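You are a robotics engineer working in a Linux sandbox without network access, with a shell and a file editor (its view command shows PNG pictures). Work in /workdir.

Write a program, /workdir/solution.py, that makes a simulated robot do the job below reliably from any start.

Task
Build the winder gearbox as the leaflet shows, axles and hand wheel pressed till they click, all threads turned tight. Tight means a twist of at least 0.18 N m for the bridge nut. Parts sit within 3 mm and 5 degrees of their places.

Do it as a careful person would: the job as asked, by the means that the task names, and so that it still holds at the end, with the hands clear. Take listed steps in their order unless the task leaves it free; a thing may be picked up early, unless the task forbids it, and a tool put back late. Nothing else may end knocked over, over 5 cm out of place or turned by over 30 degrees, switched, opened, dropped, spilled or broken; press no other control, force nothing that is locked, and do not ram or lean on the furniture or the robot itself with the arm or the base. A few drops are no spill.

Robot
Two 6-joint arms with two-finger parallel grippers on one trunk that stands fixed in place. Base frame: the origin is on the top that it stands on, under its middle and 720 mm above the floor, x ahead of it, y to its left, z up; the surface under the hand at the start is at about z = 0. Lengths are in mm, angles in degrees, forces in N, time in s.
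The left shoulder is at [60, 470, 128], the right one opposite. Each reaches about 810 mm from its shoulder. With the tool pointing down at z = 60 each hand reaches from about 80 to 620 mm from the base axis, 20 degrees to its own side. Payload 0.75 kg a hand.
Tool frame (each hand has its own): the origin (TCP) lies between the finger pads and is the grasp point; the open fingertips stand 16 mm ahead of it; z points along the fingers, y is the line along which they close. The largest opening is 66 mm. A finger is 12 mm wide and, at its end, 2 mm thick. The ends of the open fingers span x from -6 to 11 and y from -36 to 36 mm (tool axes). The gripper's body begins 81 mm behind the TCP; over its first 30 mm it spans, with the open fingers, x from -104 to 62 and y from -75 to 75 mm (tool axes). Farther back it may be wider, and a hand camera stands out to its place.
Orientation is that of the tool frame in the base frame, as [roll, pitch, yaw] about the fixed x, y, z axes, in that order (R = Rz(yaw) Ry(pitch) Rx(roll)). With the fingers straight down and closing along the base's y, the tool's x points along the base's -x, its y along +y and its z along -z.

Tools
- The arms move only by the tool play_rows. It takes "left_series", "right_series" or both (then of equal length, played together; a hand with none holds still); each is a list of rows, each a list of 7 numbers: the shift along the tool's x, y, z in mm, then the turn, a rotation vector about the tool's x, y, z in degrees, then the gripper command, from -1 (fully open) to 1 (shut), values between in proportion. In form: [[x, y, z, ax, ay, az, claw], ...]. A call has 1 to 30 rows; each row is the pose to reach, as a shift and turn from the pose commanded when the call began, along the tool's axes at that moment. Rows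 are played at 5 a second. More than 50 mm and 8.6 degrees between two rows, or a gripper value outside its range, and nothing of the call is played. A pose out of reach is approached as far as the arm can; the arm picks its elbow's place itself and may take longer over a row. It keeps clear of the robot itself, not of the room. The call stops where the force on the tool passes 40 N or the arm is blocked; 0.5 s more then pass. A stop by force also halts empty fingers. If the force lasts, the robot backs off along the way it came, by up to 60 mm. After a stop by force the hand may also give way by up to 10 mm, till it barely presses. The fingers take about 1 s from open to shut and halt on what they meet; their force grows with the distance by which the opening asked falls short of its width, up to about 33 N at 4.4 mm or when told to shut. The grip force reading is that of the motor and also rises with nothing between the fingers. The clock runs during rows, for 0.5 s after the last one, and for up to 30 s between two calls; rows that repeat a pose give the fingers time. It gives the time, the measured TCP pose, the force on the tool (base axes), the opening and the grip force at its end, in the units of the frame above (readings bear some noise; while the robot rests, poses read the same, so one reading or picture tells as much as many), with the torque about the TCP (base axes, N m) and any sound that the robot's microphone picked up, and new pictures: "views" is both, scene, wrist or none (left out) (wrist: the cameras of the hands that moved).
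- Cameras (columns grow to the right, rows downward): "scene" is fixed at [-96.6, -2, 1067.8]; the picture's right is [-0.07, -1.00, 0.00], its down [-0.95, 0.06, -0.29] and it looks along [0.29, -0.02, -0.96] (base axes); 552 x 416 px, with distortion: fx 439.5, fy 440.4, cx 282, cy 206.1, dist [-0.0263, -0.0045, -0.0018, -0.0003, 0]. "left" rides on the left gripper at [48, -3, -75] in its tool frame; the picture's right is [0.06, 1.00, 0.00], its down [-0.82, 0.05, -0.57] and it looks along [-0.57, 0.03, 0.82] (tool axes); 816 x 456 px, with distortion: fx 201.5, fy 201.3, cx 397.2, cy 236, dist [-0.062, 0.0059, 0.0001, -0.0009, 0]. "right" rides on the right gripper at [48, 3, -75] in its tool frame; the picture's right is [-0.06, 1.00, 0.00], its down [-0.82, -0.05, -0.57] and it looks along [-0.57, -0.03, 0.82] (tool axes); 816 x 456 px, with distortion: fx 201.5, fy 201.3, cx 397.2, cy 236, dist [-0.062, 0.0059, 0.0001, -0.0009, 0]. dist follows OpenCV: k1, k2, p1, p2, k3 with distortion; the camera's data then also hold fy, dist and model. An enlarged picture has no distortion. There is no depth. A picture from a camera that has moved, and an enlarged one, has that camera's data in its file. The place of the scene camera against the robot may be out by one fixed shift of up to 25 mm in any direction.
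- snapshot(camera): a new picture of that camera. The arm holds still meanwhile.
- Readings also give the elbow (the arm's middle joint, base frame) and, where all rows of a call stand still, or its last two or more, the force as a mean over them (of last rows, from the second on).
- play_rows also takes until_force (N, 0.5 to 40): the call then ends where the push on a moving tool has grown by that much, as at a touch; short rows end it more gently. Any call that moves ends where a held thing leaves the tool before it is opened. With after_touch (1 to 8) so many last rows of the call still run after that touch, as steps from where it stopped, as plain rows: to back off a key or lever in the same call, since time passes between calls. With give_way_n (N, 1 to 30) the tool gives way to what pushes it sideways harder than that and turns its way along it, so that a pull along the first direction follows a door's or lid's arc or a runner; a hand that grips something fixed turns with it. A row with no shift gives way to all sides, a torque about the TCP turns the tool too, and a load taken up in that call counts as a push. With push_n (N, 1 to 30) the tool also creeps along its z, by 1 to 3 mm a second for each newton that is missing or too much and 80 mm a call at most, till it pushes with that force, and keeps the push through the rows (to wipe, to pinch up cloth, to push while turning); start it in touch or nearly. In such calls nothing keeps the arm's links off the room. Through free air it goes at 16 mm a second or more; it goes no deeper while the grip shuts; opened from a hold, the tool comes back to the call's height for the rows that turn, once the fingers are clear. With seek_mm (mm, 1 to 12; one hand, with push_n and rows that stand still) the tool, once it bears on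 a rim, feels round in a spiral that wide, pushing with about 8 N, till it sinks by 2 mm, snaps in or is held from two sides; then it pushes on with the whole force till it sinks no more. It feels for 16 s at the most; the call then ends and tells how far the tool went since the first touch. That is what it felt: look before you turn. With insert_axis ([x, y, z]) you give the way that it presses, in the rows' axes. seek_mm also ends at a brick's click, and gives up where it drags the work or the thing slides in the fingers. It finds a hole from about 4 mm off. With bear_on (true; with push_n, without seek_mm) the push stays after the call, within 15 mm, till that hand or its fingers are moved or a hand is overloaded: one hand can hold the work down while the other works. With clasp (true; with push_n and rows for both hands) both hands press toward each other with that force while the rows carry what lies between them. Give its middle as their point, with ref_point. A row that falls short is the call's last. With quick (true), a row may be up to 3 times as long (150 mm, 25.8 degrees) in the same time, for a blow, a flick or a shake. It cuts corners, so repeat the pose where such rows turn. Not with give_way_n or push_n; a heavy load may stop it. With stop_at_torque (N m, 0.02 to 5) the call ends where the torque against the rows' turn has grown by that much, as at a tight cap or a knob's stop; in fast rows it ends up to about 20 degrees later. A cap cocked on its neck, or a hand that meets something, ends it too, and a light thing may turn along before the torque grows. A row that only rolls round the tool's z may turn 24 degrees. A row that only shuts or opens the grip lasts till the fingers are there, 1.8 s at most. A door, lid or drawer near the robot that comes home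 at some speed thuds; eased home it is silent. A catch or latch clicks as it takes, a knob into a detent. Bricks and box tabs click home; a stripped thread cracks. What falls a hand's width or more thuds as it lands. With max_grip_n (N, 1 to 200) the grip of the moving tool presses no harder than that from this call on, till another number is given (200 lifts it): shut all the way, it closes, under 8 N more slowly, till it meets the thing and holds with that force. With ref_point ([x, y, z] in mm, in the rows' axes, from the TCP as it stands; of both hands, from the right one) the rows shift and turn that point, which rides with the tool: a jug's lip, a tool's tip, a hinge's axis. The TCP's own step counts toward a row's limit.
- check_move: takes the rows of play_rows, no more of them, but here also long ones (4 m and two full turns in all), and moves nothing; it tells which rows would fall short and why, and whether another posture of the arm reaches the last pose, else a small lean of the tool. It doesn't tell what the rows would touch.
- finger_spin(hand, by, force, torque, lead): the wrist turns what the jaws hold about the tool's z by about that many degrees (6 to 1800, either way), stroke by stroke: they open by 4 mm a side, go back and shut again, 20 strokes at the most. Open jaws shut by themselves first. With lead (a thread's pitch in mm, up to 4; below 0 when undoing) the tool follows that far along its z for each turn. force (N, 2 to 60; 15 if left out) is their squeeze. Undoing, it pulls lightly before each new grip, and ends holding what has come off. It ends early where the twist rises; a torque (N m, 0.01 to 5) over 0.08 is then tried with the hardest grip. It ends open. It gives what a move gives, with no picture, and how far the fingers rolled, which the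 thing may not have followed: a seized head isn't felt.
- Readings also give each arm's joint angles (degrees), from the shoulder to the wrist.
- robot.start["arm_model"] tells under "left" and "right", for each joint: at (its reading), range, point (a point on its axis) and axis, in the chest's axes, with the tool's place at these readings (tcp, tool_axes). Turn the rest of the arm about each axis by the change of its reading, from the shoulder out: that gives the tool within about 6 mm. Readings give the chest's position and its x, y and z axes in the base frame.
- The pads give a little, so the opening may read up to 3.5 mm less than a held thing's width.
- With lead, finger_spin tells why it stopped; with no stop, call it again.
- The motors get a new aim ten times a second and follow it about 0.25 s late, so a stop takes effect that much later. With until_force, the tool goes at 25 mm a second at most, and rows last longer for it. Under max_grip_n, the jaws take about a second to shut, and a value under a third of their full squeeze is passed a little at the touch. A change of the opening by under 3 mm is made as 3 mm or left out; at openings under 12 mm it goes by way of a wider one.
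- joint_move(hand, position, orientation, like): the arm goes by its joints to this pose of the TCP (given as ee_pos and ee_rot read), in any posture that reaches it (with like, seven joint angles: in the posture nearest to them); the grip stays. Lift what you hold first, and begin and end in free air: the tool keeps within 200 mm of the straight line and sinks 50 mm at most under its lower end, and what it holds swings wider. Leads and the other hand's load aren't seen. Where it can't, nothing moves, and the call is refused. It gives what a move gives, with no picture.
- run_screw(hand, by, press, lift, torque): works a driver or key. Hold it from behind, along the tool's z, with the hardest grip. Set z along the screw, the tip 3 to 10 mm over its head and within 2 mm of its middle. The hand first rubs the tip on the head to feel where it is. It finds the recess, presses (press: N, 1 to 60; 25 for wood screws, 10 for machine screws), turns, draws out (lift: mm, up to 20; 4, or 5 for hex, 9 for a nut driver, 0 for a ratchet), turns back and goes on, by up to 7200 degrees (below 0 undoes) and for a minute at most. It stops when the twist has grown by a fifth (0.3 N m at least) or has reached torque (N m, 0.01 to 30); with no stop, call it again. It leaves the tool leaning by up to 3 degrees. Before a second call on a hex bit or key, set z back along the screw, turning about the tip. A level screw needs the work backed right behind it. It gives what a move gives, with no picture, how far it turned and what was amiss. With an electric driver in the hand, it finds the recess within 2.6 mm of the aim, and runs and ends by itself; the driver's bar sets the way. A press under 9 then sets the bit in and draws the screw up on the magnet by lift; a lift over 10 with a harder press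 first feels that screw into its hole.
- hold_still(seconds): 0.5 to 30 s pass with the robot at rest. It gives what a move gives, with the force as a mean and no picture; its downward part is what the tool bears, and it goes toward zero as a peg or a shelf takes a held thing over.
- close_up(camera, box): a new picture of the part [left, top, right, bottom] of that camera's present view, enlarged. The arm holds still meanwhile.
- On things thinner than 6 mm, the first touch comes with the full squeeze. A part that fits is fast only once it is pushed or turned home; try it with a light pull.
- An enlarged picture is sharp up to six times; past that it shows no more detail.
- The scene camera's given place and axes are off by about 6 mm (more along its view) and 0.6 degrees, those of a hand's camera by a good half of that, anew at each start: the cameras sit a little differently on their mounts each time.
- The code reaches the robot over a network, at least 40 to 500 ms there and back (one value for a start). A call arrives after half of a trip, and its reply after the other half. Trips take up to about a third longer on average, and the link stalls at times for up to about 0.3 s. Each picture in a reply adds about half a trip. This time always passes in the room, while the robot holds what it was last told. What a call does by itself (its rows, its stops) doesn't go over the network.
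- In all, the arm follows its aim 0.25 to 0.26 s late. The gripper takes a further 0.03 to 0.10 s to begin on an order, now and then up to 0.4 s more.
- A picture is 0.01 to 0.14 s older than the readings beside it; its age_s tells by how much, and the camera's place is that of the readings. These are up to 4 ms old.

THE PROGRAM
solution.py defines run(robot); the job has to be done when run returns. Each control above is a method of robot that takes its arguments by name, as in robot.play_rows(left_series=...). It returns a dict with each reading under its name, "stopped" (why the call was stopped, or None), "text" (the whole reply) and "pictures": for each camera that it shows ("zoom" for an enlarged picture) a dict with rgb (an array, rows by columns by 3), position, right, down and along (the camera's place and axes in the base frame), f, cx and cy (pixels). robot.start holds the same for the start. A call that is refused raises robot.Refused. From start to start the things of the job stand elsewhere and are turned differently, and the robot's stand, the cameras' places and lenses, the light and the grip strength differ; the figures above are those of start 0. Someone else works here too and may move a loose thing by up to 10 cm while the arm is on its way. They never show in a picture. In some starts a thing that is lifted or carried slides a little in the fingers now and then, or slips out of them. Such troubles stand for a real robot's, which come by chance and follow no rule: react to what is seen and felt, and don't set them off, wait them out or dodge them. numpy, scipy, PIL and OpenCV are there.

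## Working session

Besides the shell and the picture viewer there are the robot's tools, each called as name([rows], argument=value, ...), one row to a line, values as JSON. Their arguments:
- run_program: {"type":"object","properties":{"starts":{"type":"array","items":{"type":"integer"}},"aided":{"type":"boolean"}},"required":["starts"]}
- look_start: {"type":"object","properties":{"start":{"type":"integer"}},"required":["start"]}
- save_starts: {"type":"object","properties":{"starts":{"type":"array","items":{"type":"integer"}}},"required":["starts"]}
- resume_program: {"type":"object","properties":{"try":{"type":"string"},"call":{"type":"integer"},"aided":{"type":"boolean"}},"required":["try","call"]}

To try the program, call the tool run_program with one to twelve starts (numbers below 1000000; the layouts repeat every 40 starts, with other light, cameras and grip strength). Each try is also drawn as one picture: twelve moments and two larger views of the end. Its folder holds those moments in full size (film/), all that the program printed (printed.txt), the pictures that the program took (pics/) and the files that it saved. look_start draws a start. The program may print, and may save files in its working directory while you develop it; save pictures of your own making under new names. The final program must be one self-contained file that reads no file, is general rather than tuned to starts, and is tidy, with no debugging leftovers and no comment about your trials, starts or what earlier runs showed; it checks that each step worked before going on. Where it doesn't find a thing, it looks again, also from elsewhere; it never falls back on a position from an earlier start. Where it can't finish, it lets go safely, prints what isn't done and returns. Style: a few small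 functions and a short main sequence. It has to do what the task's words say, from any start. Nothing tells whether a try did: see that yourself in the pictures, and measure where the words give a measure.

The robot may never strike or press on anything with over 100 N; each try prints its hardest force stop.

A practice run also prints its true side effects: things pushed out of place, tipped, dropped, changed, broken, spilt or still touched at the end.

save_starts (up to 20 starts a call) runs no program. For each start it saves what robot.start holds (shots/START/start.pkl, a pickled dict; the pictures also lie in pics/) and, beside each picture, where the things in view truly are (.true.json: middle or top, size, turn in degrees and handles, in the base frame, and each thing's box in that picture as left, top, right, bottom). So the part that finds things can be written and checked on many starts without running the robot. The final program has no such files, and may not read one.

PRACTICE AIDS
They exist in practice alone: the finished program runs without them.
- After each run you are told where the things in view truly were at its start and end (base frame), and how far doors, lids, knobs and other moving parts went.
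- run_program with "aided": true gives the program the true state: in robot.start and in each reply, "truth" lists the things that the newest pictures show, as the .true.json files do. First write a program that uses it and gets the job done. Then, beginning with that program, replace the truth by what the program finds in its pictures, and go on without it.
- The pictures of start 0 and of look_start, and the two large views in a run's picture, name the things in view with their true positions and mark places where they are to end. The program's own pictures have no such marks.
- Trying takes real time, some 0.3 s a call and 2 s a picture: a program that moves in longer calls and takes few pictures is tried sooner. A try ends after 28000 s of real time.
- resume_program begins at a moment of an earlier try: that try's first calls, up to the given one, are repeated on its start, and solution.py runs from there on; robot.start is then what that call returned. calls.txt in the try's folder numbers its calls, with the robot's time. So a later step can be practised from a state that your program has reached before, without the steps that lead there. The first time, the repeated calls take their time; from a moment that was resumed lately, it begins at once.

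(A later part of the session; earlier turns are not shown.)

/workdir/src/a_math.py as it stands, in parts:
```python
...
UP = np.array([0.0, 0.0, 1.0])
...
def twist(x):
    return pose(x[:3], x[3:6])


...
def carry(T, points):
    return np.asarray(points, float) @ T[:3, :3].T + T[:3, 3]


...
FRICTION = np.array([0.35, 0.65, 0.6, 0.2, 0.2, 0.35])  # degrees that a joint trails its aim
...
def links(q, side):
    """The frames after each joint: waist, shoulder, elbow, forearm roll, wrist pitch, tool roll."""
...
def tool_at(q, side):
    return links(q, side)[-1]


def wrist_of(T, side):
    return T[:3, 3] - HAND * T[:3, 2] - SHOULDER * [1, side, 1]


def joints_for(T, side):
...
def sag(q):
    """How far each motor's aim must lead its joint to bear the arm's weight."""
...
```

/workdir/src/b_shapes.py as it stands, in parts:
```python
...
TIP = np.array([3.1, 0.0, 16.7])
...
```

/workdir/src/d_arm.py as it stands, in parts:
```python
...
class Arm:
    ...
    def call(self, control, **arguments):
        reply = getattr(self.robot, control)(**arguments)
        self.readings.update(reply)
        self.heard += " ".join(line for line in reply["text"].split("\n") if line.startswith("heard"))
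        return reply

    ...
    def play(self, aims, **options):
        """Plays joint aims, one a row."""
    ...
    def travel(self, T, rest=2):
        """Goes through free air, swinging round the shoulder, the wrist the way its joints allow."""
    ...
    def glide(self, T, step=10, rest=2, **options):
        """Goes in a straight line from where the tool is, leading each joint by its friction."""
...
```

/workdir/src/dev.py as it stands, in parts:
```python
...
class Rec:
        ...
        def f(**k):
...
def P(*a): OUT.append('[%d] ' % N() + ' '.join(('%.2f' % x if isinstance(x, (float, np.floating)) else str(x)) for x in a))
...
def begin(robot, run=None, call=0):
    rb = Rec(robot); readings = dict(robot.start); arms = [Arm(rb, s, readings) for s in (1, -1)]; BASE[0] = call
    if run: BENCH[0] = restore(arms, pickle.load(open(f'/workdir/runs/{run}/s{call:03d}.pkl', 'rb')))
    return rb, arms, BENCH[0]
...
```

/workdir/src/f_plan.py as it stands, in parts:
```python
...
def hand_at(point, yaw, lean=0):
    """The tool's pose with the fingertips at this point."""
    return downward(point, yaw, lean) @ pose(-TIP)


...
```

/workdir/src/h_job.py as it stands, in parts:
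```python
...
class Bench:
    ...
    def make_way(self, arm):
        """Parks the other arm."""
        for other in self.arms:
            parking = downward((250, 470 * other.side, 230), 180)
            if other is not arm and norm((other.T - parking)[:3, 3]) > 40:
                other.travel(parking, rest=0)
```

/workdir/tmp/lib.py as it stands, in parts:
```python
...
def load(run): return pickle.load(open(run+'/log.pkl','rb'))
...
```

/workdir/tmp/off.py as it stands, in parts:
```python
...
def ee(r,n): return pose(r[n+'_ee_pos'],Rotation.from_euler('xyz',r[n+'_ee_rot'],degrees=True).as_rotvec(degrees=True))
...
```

```bash
cd /workdir; cat src/dev.py src/x_exp.py tmp/mk.sh tmp/off.py tmp/last.sh tmp/cmd.py tmp/tile.py
```

```text
import pickle, os, time, traceback
np.set_printoptions(suppress=True, linewidth=200, precision=2)
LOG = []; OUT = []; BASE = [0]
class Rec:
    def __init__(s, robot): s.r = robot; s.start = robot.start; s.Refused = robot.Refused; s.last = robot.start; LOG.append(('start', {}, robot.start))
    def __getattr__(s, n):
        def f(**k):
            try: r = getattr(s.r, n)(**k)
            except Exception as e: P('REFUSED', n, str(e)[:200]); raise
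            LOG.append((n, k, r))
            if 'left_ee_pos' in r: s.last = r
            if r.get('stopped'): P('STOP', r['stopped'][:200])
            for l in r['text'].split('\n'):
                if l.startswith('heard'): P(l)
            return r
        return f
def N(): return len(LOG) - 1 + BASE[0]
def P(*a): OUT.append('[%d] ' % N() + ' '.join(('%.2f' % x if isinstance(x, (float, np.floating)) else str(x)) for x in a))
VIEWS = []
def save():
    for n, k, r in LOG: r.pop('pictures', None) if n != 'start' else None
    pickle.dump(LOG, open('log.pkl', 'wb')); open('out.txt', 'w').write('\n'.join(OUT) + '\n'); pickle.dump(VIEWS, open('views.pkl', 'wb'))
def mark(v, pts, name, im=None, col=(0, 0, 255)):
    if im is None: im = (255 * ((v.rgb[..., ::-1] - 8) / 255) ** 0.7).astype(np.uint8).copy()
    for u in v.pixels(pts[:, :3]): cv2.circle(im, (int(u[0] * 8), int(u[1] * 8)), 7, col, -1, cv2.LINE_AA, 3)
    cv2.imwrite('m%03d_%s.jpg' % (N(), name), im); return im
def say(A, tag):
    r = A.robot.last; extra = [l for l in r['text'].split('\n') if not l.startswith(('left_', 'right_', 'chest', 'time', 'left joints', 'right joints', 'stops so', 'stopped'))]
    P(tag, 't', r['time'], 'at', A.T[:3, 3], 'F', A.reading('ft_force'), 'M', A.reading('moment'), 'w', A.width, '|', (r['stopped'] or '')[:110], extra or '')
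def tip(tag, bench, arm, part, seat):
    P(tag, untwist(inv(bench.bed.T @ seat) @ part.T), 'F', arm.reading('ft_force'), 'w', arm.width)
def dump(bench):
    idx = lambda b: None if b is None else ('arm', b.side) if isinstance(b, Arm) else bench.things.index(b)
    return dict(arms=[{n: np.copy(getattr(a, n)) if n in ('fault', 'mount') else getattr(a, n) for n in ('fault', 'mount', 'command', 'opening', 'lag', 'astray')} for a in bench.arms],
                things=[(t.name, t.at.copy(), idx(t.base), {k: v for k, v in t.__dict__.items() if k not in ('name', 'at', 'base', 'shape')}) for t in bench.things],
                other={k: v for k, v in bench.__dict__.items() if k not in ('arms', 'bed', 'things')})
def checkpoint(bench, tag=''):
    pickle.dump(dump(bench), open('s%03d.pkl' % N(), 'wb')); P('=====', tag, 't', bench.arms[0].readings['time'])
def restore(arms, st):
    for a, d in zip(arms, st['arms']): a.__dict__.update(d)
    things = [Thing(n, at) for n, at, *_ in st['things']]
    for t, (_, _, b, extra) in zip(things, st['things']):
        t.base = None if b is None else things[b] if isinstance(b, int) else arms[b[1] < 0]; t.__dict__.update(extra)
    bench = Bench(arms, things[0]); bench.things = things; bench.__dict__.update(st['other']); return bench
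BENCH = [None]
def begin(robot, run=None, call=0):
    rb = Rec(robot); readings = dict(robot.start); arms = [Arm(rb, s, readings) for s in (1, -1)]; BASE[0] = call
    if run: BENCH[0] = restore(arms, pickle.load(open(f'/workdir/runs/{run}/s{call:03d}.pkl', 'rb')))
    return rb, arms, BENCH[0]
_fit, _look = fit, Arm.look
def fit(view, T, edges, *a):
    F, share = _fit(view, T, edges, *a); import sys; who = sys._getframe(1).f_code.co_name
    P('  fit', who, len(edges), share, untwist(inv(T) @ F), 'at', F[:3, 3])
    if len(edges): mark(view, moved(F @ inv(T), edges), who)
    return F, share
def look(self, points):
    v = _look(self, points); import sys
    VIEWS.append(dict(n=N(), who=sys._getframe(1).f_code.co_name, side=self.side, T=v.T, tool=self.T, q=self.q, width=self.width, f=v.f, centre=v.centre, state=dump(BENCH[0]) if BENCH[0] else None, truth=LOG[-1][2].get('truth'))); return v
Arm.look = look
def guarded(f):
    def run(robot):
        try: f(robot)
        except Exception: P(traceback.format_exc()[-900:])
        finally:
            if BENCH[0]: checkpoint(BENCH[0], 'end')
            save()
    return run
def best_move(bench, part, goal):
    m = min((direct_move(bench, a, part, part.T, goal) for a in bench.arms), key=lambda m: m.cost)
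    P('move', part.name, m.cost, m.arm.name, m[2:]); return m
def mount(bench, part, x, z, entry, release=True):
    checkpoint(bench, part.name); bed = bench.bed
    m = best_move(bench, part, bed.T @ shift(x, 0, z)); arm = m.arm
    pick(bench, m, part)
    turn = 0 if part.name == 'bridge' else heading(part.T[:3, 0]) + m.place_yaw - m.pick_yaw - heading(bed.T[:3, 0])
    seat = pose((x, 0, z), (0, 0, turn))
    hand, height = thread(bench, arm, part, seat, entry)
    if part.name != 'input gear':
        arm.glide(hand(z - 1), step=8); tip('down', bench, arm, part, seat)
        for a in (3, 6, 9, 12, 15, 9, 3, -3):
            if height() < z + 4.5: break
            c = part.place; arm.glide(pose(c) @ spin(2, a) @ pose(-c) @ hand(height() - 3), rest=1); tip(a, bench, arm, part, seat)
    if part.name == 'axle':
        arm.heard = ''
        for F in (6, 10, 14, 18, 22):
            arm.push(F, part.place); tip(F, bench, arm, part, seat)
            if arm.heard: break
    if release:
        let_go(arm, part, bed, seat); v = arm.look(part.cage(25)); mark(v, v.outline([part], bench.things), 'done')
    if 'pop' in arm.heard: press(bench, axle(bench, x), (6, 10, 14, 18))
    arm.heard = ''
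    return arm, seat, hand, height
def loose(bench, name): return [t for t in bench.things if t.name == name and t.base is None]
def axle(bench, x): return min([t for t in bench.things if t.name == 'axle' and t.base is bench.bed], key=lambda t: abs(t.at[0, 3] - x))
cd /workdir; cat src/[a-w]_*.py src/dev.py src/x_exp.py - > solution.py
import sys,pickle,glob,time
for f in ('a_math','b_shapes','c_vision'): exec(open(f'/workdir/src/{f}.py').read())
sys.path.insert(0,'/workdir/tmp'); from tile import tile
np.set_printoptions(suppress=True, linewidth=200, precision=2)
def ee(r,n): return pose(r[n+'_ee_pos'],Rotation.from_euler('xyz',r[n+'_ee_rot'],degrees=True).as_rotvec(degrees=True))
def setfault(v,fault):
    v.tool=tool_at(v.q+fault[:6],v.side); v.T=v.tool@twist(fault[6:])@MOUNT[v.side]; v.fingers=Thing('fingers',v.tool,shape=Fingers(v.width))
def zooms(run,faults=None):
    L=pickle.load(open(f'/workdir/runs/{run}/log.pkl','rb')); out=[]
    for i,(n,k,r) in enumerate(L):
        if n=='close_up' and k['camera']!='scene':
            nm=k['camera']; side=1 if nm=='left' else -1
            v=View(r['pictures']['zoom'],None,None); v.side=side; v.i=i; v.q=joints_for(ee(last,nm),side); v.width=last[nm+'_gripper_width']; v.truth=r.get('truth')
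            setfault(v,faults[side] if faults else np.zeros(12)); out.append(v)
        elif 'left_ee_pos' in r: last=r
    return out
def draw(v,pts,col=(0,0,255),im=None,gamma=.7):
    if im is None: im=(255*((v.rgb[...,::-1]-8)/255)**gamma).astype(np.uint8).copy()
    for u in v.pixels(pts[:,:3]): cv2.circle(im,(int(u[0]*8),int(u[1]*8)),7,col,-1,cv2.LINE_AA,3)
    return im
TRUTH=pickle.load(open('/workdir/tmp/allt.pkl','rb'))
cd /workdir; R=$(ls -d runs/* | tail -1); echo $R; cat $R/out.txt; tail -1 $R/calls.txt
exec(open('/workdir/tmp/off.py').read())
def show(run,a,b,base):
    L=pickle.load(open(f'/workdir/runs/{run}/log.pkl','rb'))
    for n in range(a,b+1):
        c,k,r=L[n-base]
        if c=='close_up': continue
        nm='left' if 'left_series' in k or k.get('hand')=='left' else 'right'
        extra=[l for l in r['text'].split('\n') if not l.startswith(('left_', 'right_', 'chest', 'time', 'left joints', 'right joints', 'stops so', 'stopped','truth'))]
        rows=k.get(nm+'_series',[[]])
        print(n,c,len(rows),np.round(rows[-1],1),'q',joints_for(ee(r,nm),1 if nm=='left' else -1),'p',r[nm+'_ee_pos'],'F',r[nm+'_ft_force'],'M',r[nm+'_moment'],str(extra)[:300])
if __name__=='__main__': show(sys.argv[1],*map(int,sys.argv[2:5]))
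import sys,cv2,numpy as np
def tile(ims,cols,w=None,out='tmp/a.png',labels=None):
    w=w or ims[0].shape[1]
    ims=[cv2.resize(i,(w,int(i.shape[0]*w/i.shape[1])),interpolation=cv2.INTER_AREA if w<i.shape[1] else cv2.INTER_CUBIC) for i in ims]
    if labels:
        for i,l in zip(ims,labels): cv2.putText(i,str(l),(4,14),0,0.45,(0,255,255),1)
    rows=[]
    for r in range(0,len(ims),cols):
        row=ims[r:r+cols]; h=max(i.shape[0] for i in row)
        row=[np.pad(i,((0,h-i.shape[0]),(0,0),(0,0))) for i in row]+[np.zeros((h,w,3),np.uint8)]*(cols-len(row))
        rows.append(np.hstack(row))
    cv2.imwrite(out,np.vstack(rows))
if __name__=='__main__':
    cols,w=int(sys.argv[1]),int(sys.argv[2])
    tile([cv2.imread(f) for f in sys.argv[3:]],cols,w,labels=[f.split('/')[-1][:-4] for f in sys.argv[3:]])
```

```bash
cd /workdir; cat runs/022_start0/out.txt | head -70; ls runs/022_start0 | head -100; ls pics start0 start0/pics; cat solution.py | tail -30
```

```text
[258]   fit see_bed 417 0.73 [-0.32 -0.18 -0.09  0.02 -0.01  0.06] at [207.74  39.29   0.29]
[262] heard: snap
[262] press 6 [-0.6  -0.82 -3.18] [0.4, 1.3, 9.4]
[263] True
[266]   fit see_bed 514 0.69 [ 0.16  0.05 -0.18 -0.    0.   -0.06] at [207.76  39.12   0.12]
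[270] heard: snap
[270] press 6 [-0.29  0.33 -2.65] [1.1, -2.3, 11.8]
[271] True
[271] ===== input gear t 513.80
[271] move input gear 6.16 right (-24, 210, 45)
[274]   fit locate 301 0.84 [-0.33 -0.25  0.01  0.2  -0.02  0.3 ] at [ 178.08 -400.34    0.01]
[276]   fit locate 309 0.90 [-0.46  0.41  0.03  0.17 -0.04  0.17] at [ 177.75 -400.39    0.03]
[278] gripped 8.40 [ 0.1  -0.36 60.92]
[283]   fit see_held 208 0.61 [-0.03  0.25  0.    0.06  0.03 -0.19] at [222.66 109.53  85.89]
[283]   fit see_held 208 0.56 [-0.1   0.85  0.38  0.88  0.1  -0.17] at [222.63 109.65  79.97]
[283] held [np.float64(0.715068573370271), np.float64(0.7309451045837035)] [array([-0.23, -0.03, -0.1 ]), array([-2.63, -0.12,  5.31])]
[283]   fit see_bed 345 0.48 [-0.44  0.92 -0.06  0.02 -0.01  0.05] at [208.74  39.37   0.06]
[293] hover [ 0.25  0.32 70.45 -0.03 -0.06  0.09] F [-2.7, -12.7, -5.7] w 9.40
[294] enter [-1.5  -1.19 51.36 -0.2   0.1  -0.04] F [-1.9, -6.6, 0.6] w 9.40
[298] ===== double gear t 565.00
[298] move double gear 1.87 right (8, 225, 255)
[301]   fit locate 317 0.74 [-0.33  0.12  0.39  0.02 -0.04  0.2 ] at [ 329.13 -163.57    0.39]
[303]   fit locate 312 0.77 [ 0.21 -0.04  0.05 -0.   -0.05  0.03] at [ 328.73 -164.23    0.44]
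[305] gripped 26.20 [ 0.25  0.29 11.78]
[310]   fit see_held 259 0.67 [ 0.25  0.2   0.12  0.01 -0.05  0.11] at [216.63  74.93  83.82]
[310]   fit see_held 259 0.69 [-0.   -0.21  0.94  0.1  -0.55  0.01] at [216.74  75.08  83.73]
[310] held [np.float64(0.6588241261748934), np.float64(0.5134526420708279)] [array([-0.33, -0.06, -0.07]), array([-0.47, -0.13,  0.05])]
[310]   fit see_bed 266 0.47 [ 0.15 -0.58  0.08  0.03 -0.   -0.05] at [208.15  39.33   0.14]
[319] hover [ 0.11  0.9  73.05  0.07 -0.1   0.04] F [-2.5, -7.5, -5.7] w 26.20
[320] enter [-0.22  0.11 49.96  0.2  -0.11 -0.11] F [0.3, 2.0, 3.1] w 26.20
[321] heard: pop
[321] down [-0.02 -0.24 -0.42  0.02  0.1   0.06] F [-1.9, -2.8, 4.4] w 26.20
[328]   fit see_bed 345 0.64 [-0.31 -0.37 -0.1   0.   -0.01 -0.  ] at [207.84  39.71   0.04]
[332] press 6 [-0.54  0.08 -2.99] [-1.2, 1.5, 8.8]
[333] heard: snap
[333] press 10 [-0.67 -0.59 -2.65] [-0.5, -0.1, 14.0]
[334] ===== double gear t 638.40
[334] move double gear 0.40 right (0, 270, 255)
[337]   fit locate 317 0.70 [ 0.15 -0.03 -0.28 -0.02 -0.01  0.27] at [  83.55 -266.59   -0.28]
[339]   fit locate 307 0.70 [ 0.09  0.36 -0.61 -0.04 -0.    0.1 ] at [  83.66 -266.84   -0.89]
[341] gripped 25.80 [-0.48 -0.82 11.21]
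[346]   fit see_held 255 0.67 [ 0.08  0.06  0.03 -0.02 -0.01 -2.16] at [209.06  40.08  84.35]
[346]   fit see_held 255 0.69 [-0.03 -0.25  1.71 -0.1  -0.26 -2.21] at [209.16  40.23  84.03]
[346] held [np.float64(0.6570457747394554), np.float64(0.5247489275319401)] [array([-0.09, -0.04, -0.03]), array([-0.27, -0.1 ,  0.29])]
[346]   fit see_bed 207 0.72 [ 0.11  0.26 -0.34  0.03 -0.02 -0.09] at [208.08  39.55  -0.3 ]
[348] hover [ 0.11  0.46 54.65  0.04 -0.23  0.17] F [0.7, 3.2, 2.1] w 25.60
[349] enter [-0.49 -0.11 37.88 -0.11 -0.05 -0.08] F [1.5, 4.5, 3.5] w 25.60
[350] down [ 0.02 -0.43 -0.02  0.08  0.    0.15] F [0.5, 4.3, 7.5] w 25.60
[354] ===== double gear t 679.80
[354] move double gear 0.12 right (0, 255, 255)
[356]   fit locate 317 0.66 [-0.15 -0.11 -0.43 -0.01  0.    0.45] at [ 105.33 -153.78   -0.43]
[358]   fit locate 305 0.63 [ 1.03  0.24 -0.86 -0.03  0.01  0.09] at [ 105.27 -154.27   -1.28]
[360] gripped 25.80 [ 0.04  0.02 11.42]
[365]   fit see_held 260 0.25 [-0.09  0.1  -0.01 -0.01 -0.01 -0.42] at [202.15   2.89  82.26]
[365]   fit see_held 260 0.68 [-0.23 -0.31  0.61 -0.14 -0.71 -0.23] at [202.73   3.96  82.88]
[365] held [np.float64(0.32753792824470673), np.float64(0.5072963549781087)] [array([0.03, 0.13, 0.01]), array([-1.15, -0.16, -0.61])]
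[365]   fit see_bed 453 0.75 [ 0.06 -0.33  0.02  0.02  0.    0.06] at [207.74  39.56  -0.28]
[367] hover [-0.04  0.29 41.35  0.15 -0.08  0.02] F [1.9, 8.7, 2.2] w 25.80
[368] heard: pop
[368] enter [-0.09 -0.44 30.93 -0.   -0.05  0.02] F [-0.6, 1.3, 3.4] w 25.80
[369] down [ 0.94 -0.08 -0.08  0.02 -0.05 -0.05] F [0.9, 2.5, 6.9] w 25.80
[375]   fit see_bed 379 0.75 [-0.06  0.01 -0.1   0.02 -0.01 -0.1 ] at [207.76  39.62  -0.38]
[379] heard: snap
[379] press 6 [-0.7  -0.7  -2.61] [0.5, 1.6, 10.1]
[380] ===== output gear t 726.50
[380] move output gear 0.00 right (0, 225, 255)
[382]   fit locate 328 0.93 [ 0.47  0.24  0.44 -0.02  0.03  0.27] at [ 272.87 -264.57    0.44]
[384]   fit locate 325 0.86 [ 0.1  -0.21  0.23 -0.    0.05 -0.04] at [ 272.29 -264.94    0.68]
[386] gripped 28.60 [-0.04 -0.16 12.1 ]
[391]   fit see_held 246 0.73 [-0.23 -0.72  0.18 -0.    0.04 -0.06] at [193.87 -31.26  82.2 ]
calls.txt
film
film.png
log.pkl
m258_see_bed.jpg
m266_see_bed.jpg
m274_locate.jpg
m276_locate.jpg
m283_see_bed.jpg
m283_see_held.jpg
m298_done.jpg
m301_locate.jpg
m303_locate.jpg
m310_see_bed.jpg
m310_see_held.jpg
m325_done.jpg
m328_see_bed.jpg
m337_locate.jpg
m339_locate.jpg
m346_see_bed.jpg
m346_see_held.jpg
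m354_done.jpg
m356_locate.jpg
m358_locate.jpg
m365_see_bed.jpg
m365_see_held.jpg
m373_done.jpg
m375_see_bed.jpg
m382_locate.jpg
m384_locate.jpg
m391_see_bed.jpg
m391_see_held.jpg
m399_done.jpg
m402_see_bed.jpg
m409_locate.jpg
m411_locate.jpg
m418_see_bed.jpg
m418_see_held.jpg
m426_done.jpg
m428_locate.jpg
m430_locate.jpg
m437_see_bed.jpg
m437_see_held.jpg
m460_done.jpg
out.txt
pics
printed.txt
s271.pkl
s298.pkl
s334.pkl
s354.pkl
s380.pkl
s407.pkl
s426.pkl
s460.pkl
solution.py
views.pkl
pics:

start0:
pics

start0/pics:
000_left.json
000_left.png
000_right.json
000_right.png
000_scene.json
000_scene.png
    pick(bench, m, part)
    turn = 0 if part.name == 'bridge' else heading(part.T[:3, 0]) + m.place_yaw - m.pick_yaw - heading(bed.T[:3, 0])
    seat = pose((x, 0, z), (0, 0, turn))
    hand, height = thread(bench, arm, part, seat, entry)
    if part.name != 'input gear':
        arm.glide(hand(z - 1), step=8); tip('down', bench, arm, part, seat)
        for a in (3, 6, 9, 12, 15, 9, 3, -3):
            if height() < z + 4.5: break
            c = part.place; arm.glide(pose(c) @ spin(2, a) @ pose(-c) @ hand(height() - 3), rest=1); tip(a, bench, arm, part, seat)
    if part.name == 'axle':
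        arm.heard = ''
        for F in (6, 10, 14, 18, 22):
            arm.push(F, part.place); tip(F, bench, arm, part, seat)
            if arm.heard: break
    if release:
        let_go(arm, part, bed, seat); v = arm.look(part.cage(25)); mark(v, v.outline([part], bench.things), 'done')
    if 'pop' in arm.heard: press(bench, axle(bench, x), (6, 10, 14, 18))
    arm.heard = ''
    return arm, seat, hand, height
def loose(bench, name): return [t for t in bench.things if t.name == name and t.base is None]
def axle(bench, x): return min([t for t in bench.things if t.name == 'axle' and t.base is bench.bed], key=lambda t: abs(t.at[0, 3] - x))
@guarded
def run(robot):
    rb, arms, bench = begin(robot, '017_start0', 255)
    for i in (1, 2): P(press(bench, axle(bench, i * PITCH), (6, 10, 14, 18)))
    mount(bench, loose(bench, 'input gear')[0], -2 * PITCH, 14, 70)
    for i, z in ((-1, 14), (0, 23), (1, 32)):
        mount(bench, loose(bench, 'double gear')[0], i * PITCH, z, 70)
    mount(bench, loose(bench, 'output gear')[0], 2 * PITCH, 41, 70)
    for s in (-1, 1): mount(bench, loose(bench, 'pillar')[0], s * STUD_X, 14, 78)
```

View /workdir/start0/pics/000_scene.png

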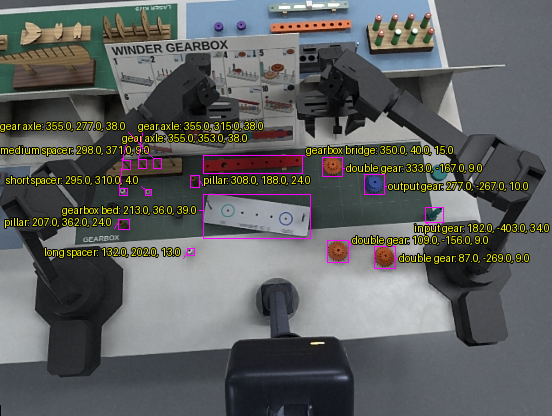

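```bash
cd /workdir; python3 tmp/tile.py 2 816 runs/022_start0/m283_see_held.jpg runs/022_start0/m283_see_bed.jpg runs/022_start0/m298_done.jpg runs/022_start0/m310_see_bed.jpg; python3 tmp/cmd.py 022_start0 280 298 255
```

```text
280 play_rows 3 [ 28.8  -5.3 -70.8   0.1  -0.8   0.9   1. ] q [ 31.58 -24.03 128.23  -3.59  97.59   2.4 ] p [193.8, -402.3, 167.8] F [-0.3, 0.3, -4.6] M [0.06, -0.03, -0.13] []
281 play_rows 30 [-237.9  430.1 -139.5  -69.3    8.2  150.2    1. ] q [  80.08   35.14   51.62  -16.85   71.69 -142.09] p [216.5, 105.8, 178.2] F [-4.2, -17.7, -5.1] M [0.12, 0.09, -0.06] []
282 play_rows 5 [-10.6  -0.2  18.7  -0.4  -0.9  -0.2   1. ] q [  80.04   35.3    54.31  -16.99   68.7  -142.  ] p [216.6, 107.7, 162.8] F [0.9, 2.6, 3.9] M [-0.18, -0.06, 0.06] []
284 play_rows 2 [ 0.  0. -0. -0. -0.  0.  1.] q [  80.04   35.62   54.38  -16.95   69.42 -141.48] p [216.4, 105.3, 158.1] F [-3.3, -17.0, -3.9] M [0.09, -0.09, -0.05] []
285 play_rows 3 [  7.7  -2.1 -17.    0.9   2.5  -0.8   1. ] q [  80.29   35.22   54.5   -17.77   67.88 -141.62] p [216.5, 110.0, 164.1] F [3.8, 20.1, 2.8] M [-0.07, 0.08, -0.12] []
286 play_rows 3 [-4.8  4.9  9.2 -0.2 -0.7  1.1  1. ] q [  80.33   35.13   56.03  -17.71   66.98 -141.22] p [215.3, 108.3, 156.2] F [2.3, 18.5, 2.5] M [-0.16, 0.03, 0.09] []
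287 play_rows 3 [ 4.9 -1.9 -2.7 -0.3 -0.3 -0.6  1. ] q [  80.3    35.15   53.51  -17.65   69.29 -141.87] p [216.3, 108.4, 169.5] F [-3.3, -17.3, -4.8] M [0.15, -0.02, -0.06] []
288 play_rows 3 [-4.   3.1  3.6 -0.1 -0.1  0.5  1. ] q [  80.1    35.07   54.84  -17.57   68.05 -141.73] p [217.6, 107.9, 163.1] F [1.5, 10.8, 2.7] M [-0.15, -0.06, 0.06] []
289 play_rows 3 [-7.6 -6.4  7.6 -0.1 -0.3 -0.8  1. ] q [  80.37   35.09   56.01  -17.74   66.93 -141.1 ] p [215.0, 108.6, 156.7] F [0.5, 4.2, 3.0] M [0.0, 0.06, -0.01] []
290 play_rows 3 [ 11.9   4.3 -11.1   0.1   0.4   0.4   1. ] q [  80.04   35.15   53.84  -17.22   69.   -141.99] p [217.5, 107.9, 167.2] F [-2.9, -15.2, -5.5] M [0.12, -0.05, -0.07] []
291 play_rows 3 [-7.6 -3.2  3.8 -0.1 -0.1 -0.3  1. ] q [  80.24   35.21   55.07  -17.65   67.85 -141.57] p [216.4, 108.3, 160.4] F [3.3, 11.1, 3.1] M [-0.09, 0.11, -0.02] []
292 play_rows 2 [ 0.3  2.8  2.8  0.1 -0.   0.2  1. ] q [  80.29   35.2    55.48  -17.55   67.36 -141.44] p [215.4, 108.8, 158.4] F [0.9, 9.2, 1.2] M [0.08, -0.07, -0.01] []
293 play_rows 2 [ 7.7 -0.9 -9.3  0.1  0.3 -0.   1. ] q [  80.26   35.18   53.8   -17.42   69.04 -142.  ] p [215.9, 108.4, 167.4] F [-2.7, -12.7, -5.7] M [0.11, -0.04, -0.06] []
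294 play_rows 8 [-14.1   2.9  24.1  -0.5  -0.5   0.1   1. ] q [  80.14   35.17   57.49  -18.01   65.48 -141.01] p [217.4, 107.9, 148.3] F [-1.9, -6.6, 0.6] M [0.06, -0.1, 0.1] []
295 play_rows 1 [ 4.6 -2.1 -8.8  0.5  0.8 -0.2  1. ] q [  80.13   35.17   57.5   -18.02   65.61 -141.03] p [217.6, 107.4, 148.1] F [-1.8, -11.5, -4.2] M [0.09, 0.09, 0.07] []
296 play_rows 2 [-0.   0.   0.   0.  -0.  -0.   0.4] q [  80.1    35.14   57.5   -18.15   65.22 -141.08] p [218.3, 108.5, 149.0] F [0.5, 7.1, 1.1] M [-0.17, 0.07, 0.08] []
297 play_rows 6 [-20.7   0.2  37.4  -0.3  -0.5  -0.5   0.4] q [  80.08   35.39   63.02  -19.2    59.27 -139.06] p [218.4, 108.0, 118.6] F [1.3, 3.1, 3.8] M [-0.15, 0.03, 0.04] []
```

View /workdir/tmp/a.png

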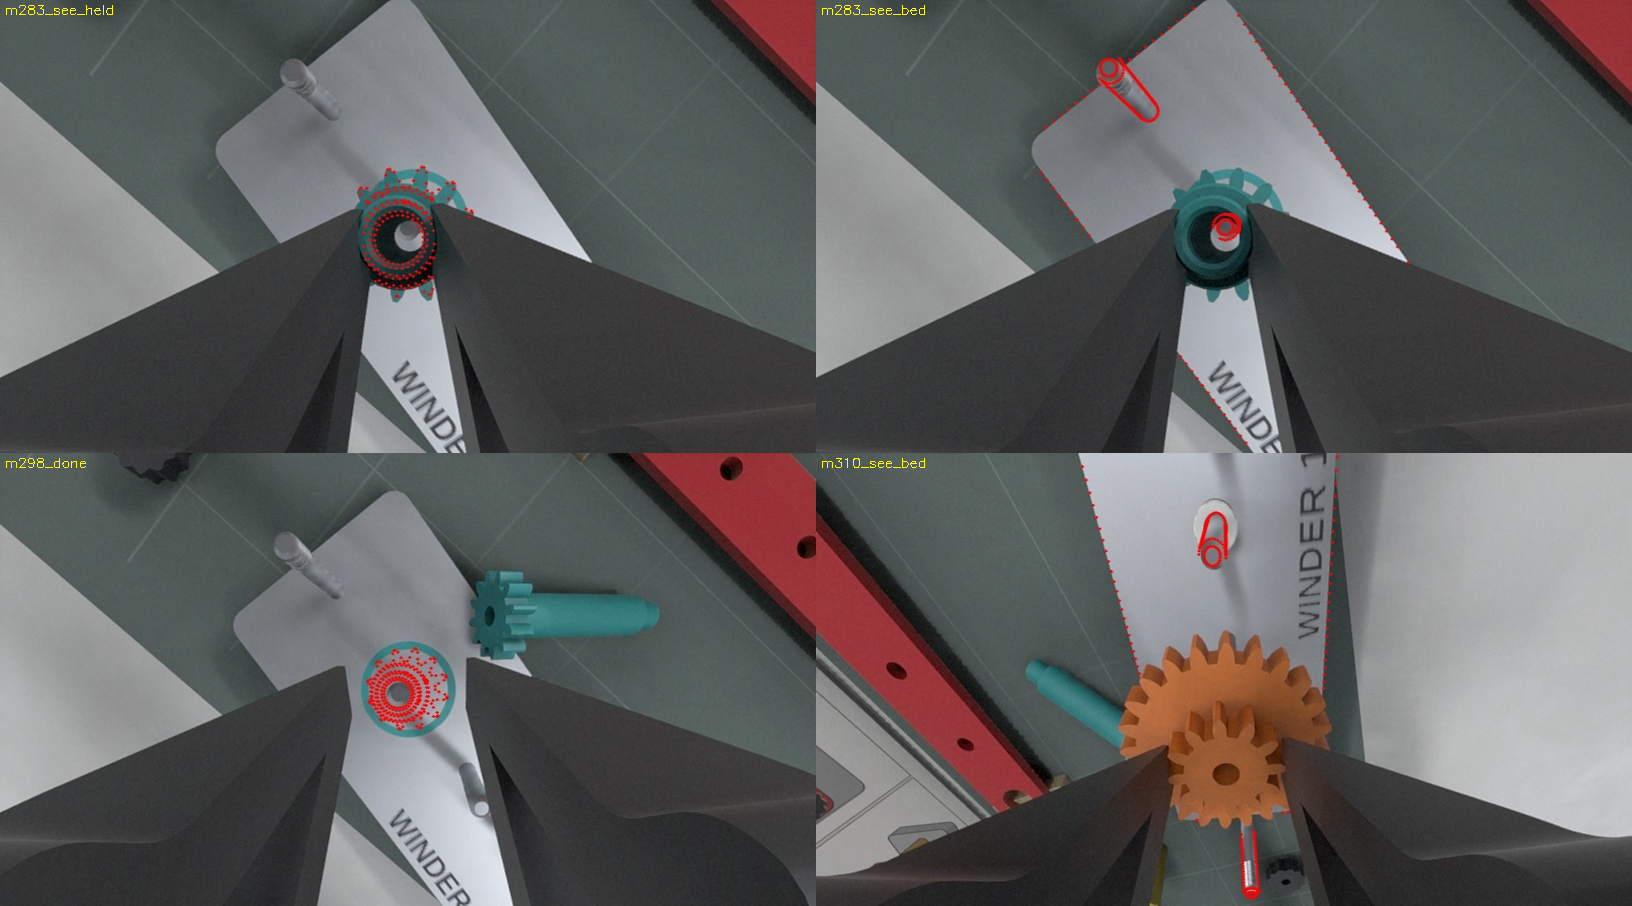

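```bash
cd /workdir; cat > tmp/t18.py <<'EOF'
exec(open('/workdir/tmp/off.py').read())
def chain(run, st):
    L=pickle.load(open(f'/workdir/runs/{run}/log.pkl','rb')); S=pickle.load(open(f'/workdir/runs/{st}','rb'))
    cmd={1:S['arms'][0]['command'],-1:S['arms'][1]['command']}; last=L[0][2]; out=[]
    for i,(c,k,r) in enumerate(L[1:],1):
        if c=='play_rows':
            nm='left' if 'left_series' in k else 'right'; s=1 if nm=='left' else -1
            rows=k[nm+'_series']; c0=cmd[s]; cmd[s]=joints_for(tool_at(cmd[s],s)@twist(rows[-1][:6]),s)
            q0=joints_for(ee(last,nm),s); q=joints_for(ee(r,nm),s)
            out.append(dict(i=i,s=s,q0=q0,q=q,c0=c0,c=cmd[s],n=len(rows),F=r[nm+'_ft_force']))
        if 'left_ee_pos' in r: last=r
    return out
if __name__=='__main__':
  D=chain('022_start0','017_start0/s255.pkl')
  for d in D:
    n=d['i']+255
    if 281<=n<=294 or 308<=n<=321 or 344<=n<=350 or 435<=n<=450: print(n,d['n'],'dq',d['q']-d['q0'],'lead',d['c']-d['q']-sag(d['q']))
EOF
python3 tmp/t18.py
```

```text
281 30 dq [  48.5    59.16  -76.61  -13.26  -25.9  -144.48] lead [ 0.01  0.97 -0.63  0.17 -0.09 -0.39]
282 5 dq [-0.04  0.16  2.69 -0.13 -2.99  0.08] lead [ 0.06  1.34 -0.41  0.14  0.57  0.37]
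284 2 dq [-0.01  0.32  0.07  0.03  0.72  0.52] lead [ 0.06  1.02 -0.49  0.11 -0.16 -0.15]
285 3 dq [ 0.25 -0.4   0.12 -0.82 -1.55 -0.14] lead [ 0.26 -0.55  0.03  0.06  0.3  -0.52]
286 3 dq [ 0.03 -0.1   1.52  0.06 -0.89  0.4 ] lead [-0.31 -0.57  0.45  0.29 -0.    0.11]
287 3 dq [-0.02  0.02 -2.52  0.06  2.3  -0.65] lead [-0.26  0.79 -0.44  0.4   0.05 -0.43]
288 3 dq [-0.2  -0.08  1.33  0.08 -1.24  0.14] lead [-0.24  0.06  0.57  0.25 -0.1   0.22]
289 3 dq [ 0.26  0.03  1.17 -0.17 -1.13  0.63] lead [0.24 0.6  0.3  0.03 0.14 0.01]
290 3 dq [-0.32  0.06 -2.17  0.52  2.07 -0.9 ] lead [-0.1   0.79 -0.77 -0.04  0.34 -0.31]
291 3 dq [ 0.2   0.06  1.23 -0.43 -1.15  0.43] lead [ 0.31  0.17  0.29 -0.07  0.12  0.18]
292 2 dq [ 0.05 -0.02  0.41  0.1  -0.48  0.12] lead [-0.14  0.04  0.55  0.04 -0.07 -0.04]
293 2 dq [-0.03 -0.02 -1.68  0.13  1.68 -0.55] lead [-0.15  0.52 -0.73  0.1   0.3  -0.31]
294 8 dq [-0.12 -0.    3.69 -0.58 -3.56  0.98] lead [-0.2   0.53  0.74  0.01 -0.38  0.37]
308 11 dq [ 24.75  32.07 -51.22   0.52  18.68  -5.34] lead [ 0.05  1.01 -0.91  0.14  0.48 -0.11]
309 5 dq [-0.02  0.89  1.49  0.13 -1.9  -0.23] lead [ 0.18  0.8   0.25  0.19  0.1  -0.16]
311 2 dq [ 0.07  0.05  0.68  0.08 -0.53  0.08] lead [ 0.47 -0.09  0.71 -0.17 -0.32  0.66]
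312 2 dq [ 0.22  0.11  0.96 -0.26 -1.14  0.34] lead [ 0.25  0.22  0.45 -0.03  0.02  0.34]
313 3 dq [-0.19 -0.03 -2.24  0.01  2.18 -0.03] lead [-0.26 -0.57 -0.16  0.32 -0.05 -0.19]
314 3 dq [-0.02 -0.09  1.38  0.31 -1.2  -0.11] lead [ 0.26 -0.35  0.49 -0.01 -0.07  0.04]
315 2 dq [ 0.02  0.04  0.78 -0.32 -0.61  0.13] lead [ 0.3   0.41  0.44 -0.06 -0.27  0.18]
316 2 dq [ 0.02  0.05 -2.63  0.35  2.16 -0.28] lead [ 0.16 -0.22  0.31 -0.03 -0.4   0.1 ]
317 3 dq [ 0.01 -0.06  1.69 -0.21 -1.63  0.05] lead [ 0.36  0.44  0.4  -0.21  0.1   0.6 ]
318 3 dq [ 0.08  0.1   0.94 -0.03 -1.03  0.14] lead [ 0.29  0.38  0.48 -0.01  0.15  0.47]
319 2 dq [ 0.01 -0.05 -2.4  -0.    2.56  0.06] lead [-0.19 -0.57  0.08  0.06 -0.31  0.05]
320 8 dq [-0.06  0.02  4.4   0.07 -4.52  0.09] lead [ 0.05  0.8   0.42 -0.02  0.05  0.04]
321 9 dq [-0.07  2.33  5.48  0.07 -7.54 -0.26] lead [ 0.02  0.68  0.67 -0.15 -0.35 -0.17]
344 17 dq [ -9.71  63.7  -82.31  -0.16  19.32   4.5 ] lead [-0.11  1.04 -1.04 -0.08  0.55  0.62]
345 5 dq [-0.18  1.1   0.9  -0.22 -1.64  0.85] lead [-0.2   0.68  0.6   0.03 -0.04  0.13]
347 3 dq [ 0.13  0.07  1.14  0.25 -1.17 -2.32] lead [ 0.38  0.52  0.2   0.03  0.31 -0.22]
348 2 dq [ 0.02 -0.03  0.12 -0.3  -0.1  -0.04] lead [-0.11  0.24  0.84  0.   -0.36  0.28]
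349 6 dq [-0.01  0.43  2.46  0.07 -2.67  0.27] lead [-0.19  0.56  0.42  0.3   0.01  0.14]
350 7 dq [-0.13  1.49  4.67  0.13 -6.28 -0.34] lead [-0.17  0.85  0.43  0.08 -0.16 -0.11]
435 12 dq [-26.07  39.15 -58.59  -4.26  20.6   33.78] lead [-0.21  1.09 -1.03 -0.07  0.44  0.26]
436 5 dq [-0.21  1.4  -1.6  -0.01  0.31  0.27] lead [-0.34  0.29  0.64 -0.17 -0.68  0.39]
438 3 dq [ 0.11 -0.06  1.07 -0.1  -0.95  0.12] lead [ 0.32 -0.01  1.16 -0.13 -0.55 -0.07]
439 3 dq [-0.01  0.11  1.57  0.04 -1.24 -0.06] lead [ 0.07 -0.53  1.   -0.04 -0.6  -0.01]
440 5 dq [-0.   -0.45  1.38 -0.21 -1.73  0.01] lead [ 0.1  -0.2   1.57  0.08 -0.87  0.5 ]
441 3 dq [ 0.04  0.76 -4.51  0.22  4.44 -0.41] lead [-0.02  0.41  0.33  0.16 -0.56 -0.05]
442 3 dq [-0.03  0.09  1.94  0.07 -2.08  0.14] lead [-0.29  0.36  0.16 -0.15  0.21  0.48]
443 2 dq [-0.07 -0.11  0.26 -0.01 -0.14  0.04] lead [-0.36  0.04  0.28 -0.23 -0.15  0.3 ]
444 2 dq [-0.01  0.12 -2.26 -0.02  1.92  0.  ] lead [-0.04  0.79 -0.48 -0.19  0.11 -0.02]
445 3 dq [-0.02  0.04  1.04 -0.04 -1.17 -0.02] lead [-0.24  0.57  0.64 -0.12 -0.04 -0.06]
446 3 dq [ 0.02  0.02  1.26 -0.03 -0.92  0.04] lead [-0.19 -0.7   0.73 -0.05 -0.26  0.2 ]
447 5 dq [-0.06 -0.48  1.46 -0.03 -1.65  0.02] lead [-0.16 -0.34  1.41 -0.01 -0.72  0.49]
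448 3 dq [ 0.02  0.52 -3.93  0.28  3.83 -0.31] lead [ 0.18  0.69 -0.3  -0.22  0.02  0.15]
449 3 dq [ 0.01 -0.49  2.67 -0.05 -1.59  0.21] lead [ 0.41 -1.22  1.1  -0.42 -0.55  0.59]
450 2 dq [ 0.09 -0.09  0.71 -0.04 -0.6   0.25] lead [ 0.43 -1.18  1.06 -0.39 -0.58  0.44]
```

```bash
cd /workdir; sh tmp/mk.sh <<'EOF'
def levers(arm, point):
    q = arm.q + arm.fault[:6]
    return np.array([np.cross(f[:3, a], point - f[:3, 3]) for f, a in zip(links(q, arm.side), (2, 1, 1, 0, 1, 2))]).T * np.pi / 180
def nudge(arm, change, rows=3):
    lead = arm.command - arm.q - sag(arm.q)
    way = np.sign(change)
    new = np.where(way != 0, way * np.maximum(lead * way, 0.3 * FRICTION), lead)
    a = arm.command + new - lead
    arm.play([a + change * (i + 1) / rows for i in range(rows)] + [a + change])
@guarded
def run(robot):
    rb, arms, bench = begin(robot, '022_start0', 271)
    rng = np.random.default_rng(0)
    for arm in arms:
        bench.make_way(arm); arm.opening = 20
        for (x, y), yaw in (((220, 100), 135), ((200, -40), 110), ((260, 250), 200)):
            y *= arm.side; yaw = 180 + (yaw - 180) * arm.side
            arm.travel(hand_at((x, y, 125), yaw), rest=2)
            for rep in range(2):
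                goal = np.array([x, y, 100.]) + np.r_[rng.normal(0, 1, 2), 0]
                arm.glide(hand_at(goal + UP * 15, yaw), rest=1); arm.glide(hand_at(goal, yaw), step=5, rest=3)
                out = []
                for it in range(8):
                    p = carry(arm.T, TIP); e = goal - p; out.append('(%.1f %.1f)' % tuple(e[:2]))
                    if norm(e[:2]) < 0.25: break
                    J = levers(arm, p)[:2, 3:5]; c = np.zeros(6); c[3:5] = np.linalg.solve(J, e[:2]); c[abs(c) < 0.035] = 0
                    nudge(arm, c)
                P(arm.name, int(norm(wrist_of(arm.T, arm.side))), 'z %.1f' % e[2], *out)
                p = carry(arm.T, TIP); J = levers(arm, p)[:, 1]; q0 = arm.q
                for _ in range(2):
                    c = np.zeros(6); c[1] = -4 / J[2]; nudge(arm, c); d = carry(arm.T, TIP) - p
                    P('     down', d, 'off arc', (d - J * d[2] / J[2])[:2], 'dq', arm.q - q0)
EOF
```

```text
(no output)
```

resume_program(try="022_start0", call=271, aided=true)

```text
start 0: the program ran to its end; ended at 725 s after 111 calls; force stops 0; side effects: none; picture: runs/023_start0/film.png
truly, at the start (base frame, mm): gearbox bed middle [213.0, 36.0, 39.0], turned -102.0 degrees; short spacer middle [295.0, 310.0, 4.0], turned 98.0 degrees; medium spacer middle [298.0, 371.0, 9.0], turned 66.0 degrees; long spacer middle [132.0, 202.0, 13.0], turned 2.0 degrees; input gear middle [182.0, -403.0, 34.0], turned -75.0 degrees; double gear middle [333.0, -167.0, 9.0], turned -42.0 degrees; double gear middle [87.0, -269.0, 9.0], turned -8.0 degrees; double gear middle [109.0, -156.0, 9.0], turned 8.0 degrees; output gear middle [277.0, -267.0, 10.0], turned 142.0 degrees; pillar middle [207.0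, 362.0, 24.0], turned 174.0 degrees; pillar middle [308.0, 188.0, 24.0], turned 51.0 degrees; gearbox bridge middle [350.0, 40.0, 15.0], turned -90.0 degrees; gear axle middle [355.0, 391.0, 38.0], turned -90.0 degrees; gear axle middle [355.0, 353.0, 38.0], turned -90.0 degrees; gear axle middle [355.0, 315.0, 38.0], turned -90.0 degrees; gear axle middle [355.0, 277.0, 38.0], turned -90.0 degrees
truly, at the end (base frame, mm): gearbox bed middle [213.0, 36.0, 39.0], turned -102.0 degrees; short spacer middle [212.0, 36.0, 20.0], turned 23.0 degrees; medium spacer middle [205.0, 1.0, 25.0], turned -17.0 degrees; long spacer middle [197.0, -35.0, 29.0], turned -10.0 degrees; input gear middle [182.0, -403.0, 34.0], turned -75.0 degrees; double gear middle [333.0, -167.0, 9.0], turned -42.0 degrees; double gear middle [87.0, -269.0, 9.0], turned -8.0 degrees; double gear middle [109.0, -156.0, 9.0], turned 8.0 degrees; output gear middle [277.0, -267.0, 10.0], turned 142.0 degrees; pillar middle [207.0, 362.0, 24.0], turned 174.0 degrees; pillar middle [308.0, 188.0, 24.0], turned 51.0 degrees; gearbox bridge middle [350.0, 40.0, 15.0], turned -90.0 degrees; gear axle middle [228.0, 108.0, 38.0], turned -165.0 degrees; gear axle middle [220.0, 72.0, 38.0], turned -119.0 degrees; gear axle middle [213.0, 36.0, 38.0], turned -120.0 degrees; gear axle middle [205.0, 1.0, 38.0], turned -117.0 degrees
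```

```bash
cd /workdir; sh tmp/last.sh
```

```text
runs/023_start0
[282] left 447 z 2.1 (-0.7 0.1) (0.2 -1.6) (-0.1 -0.9) (0.7 0.4) (0.6 0.3) (-1.7 -0.5) (0.7 -1.2) (0.7 -1.3)
[283]      down [-0.9   0.6  -2.01] off arc [-0.84  0.46] dq [-0.    0.21  0.11 -0.16  0.05  0.05]
[284]      down [-0.5   1.5  -7.27] off arc [-0.29  0.99] dq [ 0.06  1.02  0.02 -0.09  0.23  0.17]
[293] left 447 z 2.1 (0.2 0.5) (0.7 -2.4) (-0.0 0.3) (1.1 -1.2) (0.9 -1.0) (-1.1 -0.4) (-1.2 2.3) (0.0 0.1)
[294]      down [-0.92  1.07 -2.55] off arc [-0.85  0.9 ] dq [ 0.01  0.32  0.07 -0.14  0.21  0.05]
[295]      down [-1.35  2.44 -7.22] off arc [-1.13  1.94] dq [ 0.04  0.93  0.15 -0.16  0.37  0.07]
[304] left 564 z 3.0 (-0.6 0.0) (-0.1 -1.7) (1.1 -0.6) (0.7 0.1) (0.8 -0.0) (-1.1 -0.6) (0.1 -0.2)
[305]      down [ 0.44 -1.51 -0.7 ] off arc [ 0.45 -1.55] dq [-0.01  0.03  0.08  0.03 -0.51  0.  ]
[306]      down [ 0.04 -0.35 -6.6 ] off arc [ 0.14 -0.72] dq [ 0.01  0.6   0.2  -0.04 -0.4   0.02]
[316] left 563 z 0.1 (-0.6 0.6) (0.6 -3.4) (1.5 -1.1) (0.4 -0.2) (-0.3 1.1) (0.7 -1.7) (0.2 -0.6) (0.2 -0.2)
[317]      down [-0.57  2.6  -3.46] off arc [-0.52  2.42] dq [ 0.01  0.25  0.23  0.02  0.43 -0.01]
[318]      down [ 0.09  0.02 -4.31] off arc [ 0.15 -0.2 ] dq [-0.02  0.37  0.18  0.08 -0.24 -0.13]
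[329] left 352 z 1.8 (0.2 0.2) (-0.6 -0.5) (-0.5 -0.5) (1.4 1.1) (-0.4 -0.5) (-0.3 -0.6) (-0.2 0.6) (0.2 -1.3)
[330]      down [-0.3  -0.01 -2.29] off arc [-0.15 -0.18] dq [-0.03  0.44 -0.   -0.02 -0.01 -0.32]
[331]      down [-1.31  1.38 -7.98] off arc [-0.77  0.79] dq [ 0.05  1.43  0.12 -0.08  0.09 -0.2 ]
[334] left 351 z 0.8 (0.5 0.7) (0.2 -0.0)
[335]      down [-1.    1.69 -4.3 ] off arc [-0.72  1.38] dq [ 0.11  0.83  0.01 -0.05  0.37  0.13]
[336]      down [-1.12  1.56 -8.04] off arc [-0.59  0.98] dq [ 0.05  1.57 -0.01 -0.01  0.28  0.05]
[340] right 446 z -0.5 (-0.0 0.2)
[341]      down [-0.03 -0.41 -3.95] off arc [ 0.07 -0.16] dq [-0.    0.47  0.14 -0.03 -0.16  0.03]
[342]      down [-0.34 -1.19 -8.55] off arc [-0.11 -0.65] dq [-0.01  1.12  0.14 -0.03 -0.04  0.23]
[344] right 446 z -0.2 (0.1 -0.2)
[345]      down [-0.06 -0.72 -4.43] off arc [ 0.06 -0.44] dq [-0.04  0.5   0.18  0.01 -0.15 -0.02]
[346]      down [-0.48 -1.41 -9.51] off arc [-0.22 -0.81] dq [-0.04  1.25  0.15  0.05 -0.01 -0.04]
[351] right 563 z 3.2 (-1.2 -0.0) (1.0 1.6) (0.1 0.1)
[352]      down [ 0.15  0.76 -2.43] off arc [0.19 0.9 ] dq [ 0.02  0.04  0.39 -0.03 -0.63  0.06]
[353]      down [-0.22 -0.72 -7.34] off arc [-0.11 -0.3 ] dq [ 0.02  0.43  0.65 -0.04 -0.57  0.06]
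[363] right 564 z 0.8 (-0.9 -0.3) (0.5 0.4) (0.4 -0.2) (0.4 -0.2) (0.4 -0.1) (-1.6 1.0) (-0.6 0.5) (0.7 -0.3)
[364]      down [ 1.63 -0.15  0.01] off arc [ 1.63 -0.15] dq [-0.01  0.02 -0.04 -0.41 -0.04 -0.07]
[365]      down [ 1.14 -1.46 -4.79] off arc [ 1.21 -1.21] dq [ 0.01  0.54 -0.04 -0.41  0.26  0.03]
[376] right 352 z 3.8 (0.5 0.2) (0.2 0.2) (0.2 0.2) (-1.1 -1.0) (0.6 -0.6) (0.7 -0.4) (-0.7 0.3) (-0.7 0.3)
[377]      down [-0.1  -0.69 -3.05] off arc [ 0.12 -0.45] dq [-0.07  0.51  0.08 -0.   -0.06 -0.04]
[378]      down [ 0.03 -0.31 -6.6 ] off arc [0.5  0.21] dq [-0.04  1.24  0.03 -0.01 -0.19  0.02]
[380] right 352 z 0.5 (0.0 -0.2)
[381]      down [-0.05 -1.51 -4.95] off arc [ 0.27 -1.16] dq [-0.08  0.81  0.16 -0.16 -0.06 -0.07]
[382]      down [ 0.08 -1.52 -9.09] off arc [ 0.68 -0.87] dq [-0.1   1.54  0.23 -0.16 -0.32  0.16]
[382] ===== end t 725.10
382 725.1 s play_rows
```

```bash
cd /workdir; sh tmp/mk.sh <<'EOF'
@guarded
def run(robot):
    rb, arms, bench = begin(robot, '022_start0', 271)
    arm = arms[0]; arm.opening = 20
    x, y, yaw = 220, 0, 135
    arm.travel(hand_at((x, y, 125), yaw), rest=2)
    arm.glide(hand_at((x, y, 100), yaw), step=5, rest=3)
    def show(tag): P(tag, 'lead', arm.command - arm.q - sag(arm.q), carry(arm.T, TIP) - (x, y, 100))
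    show('start')
    for n in (1, 1, 2, 2, 5, 5, 10):
        arm.play([arm.command] * n); show('rest %d' % n)
    for _ in range(2): arm.call('hold_still', seconds=2); show('hold')
    for j in (4, 3, 2, 0):
        for s in [1] * 5 + [-1] * 7:
            arm.play([arm.command + np.eye(6)[j] * s * 0.15]); show('j%d %+d' % (j, s))
EOF
```

```text
(no output)
```

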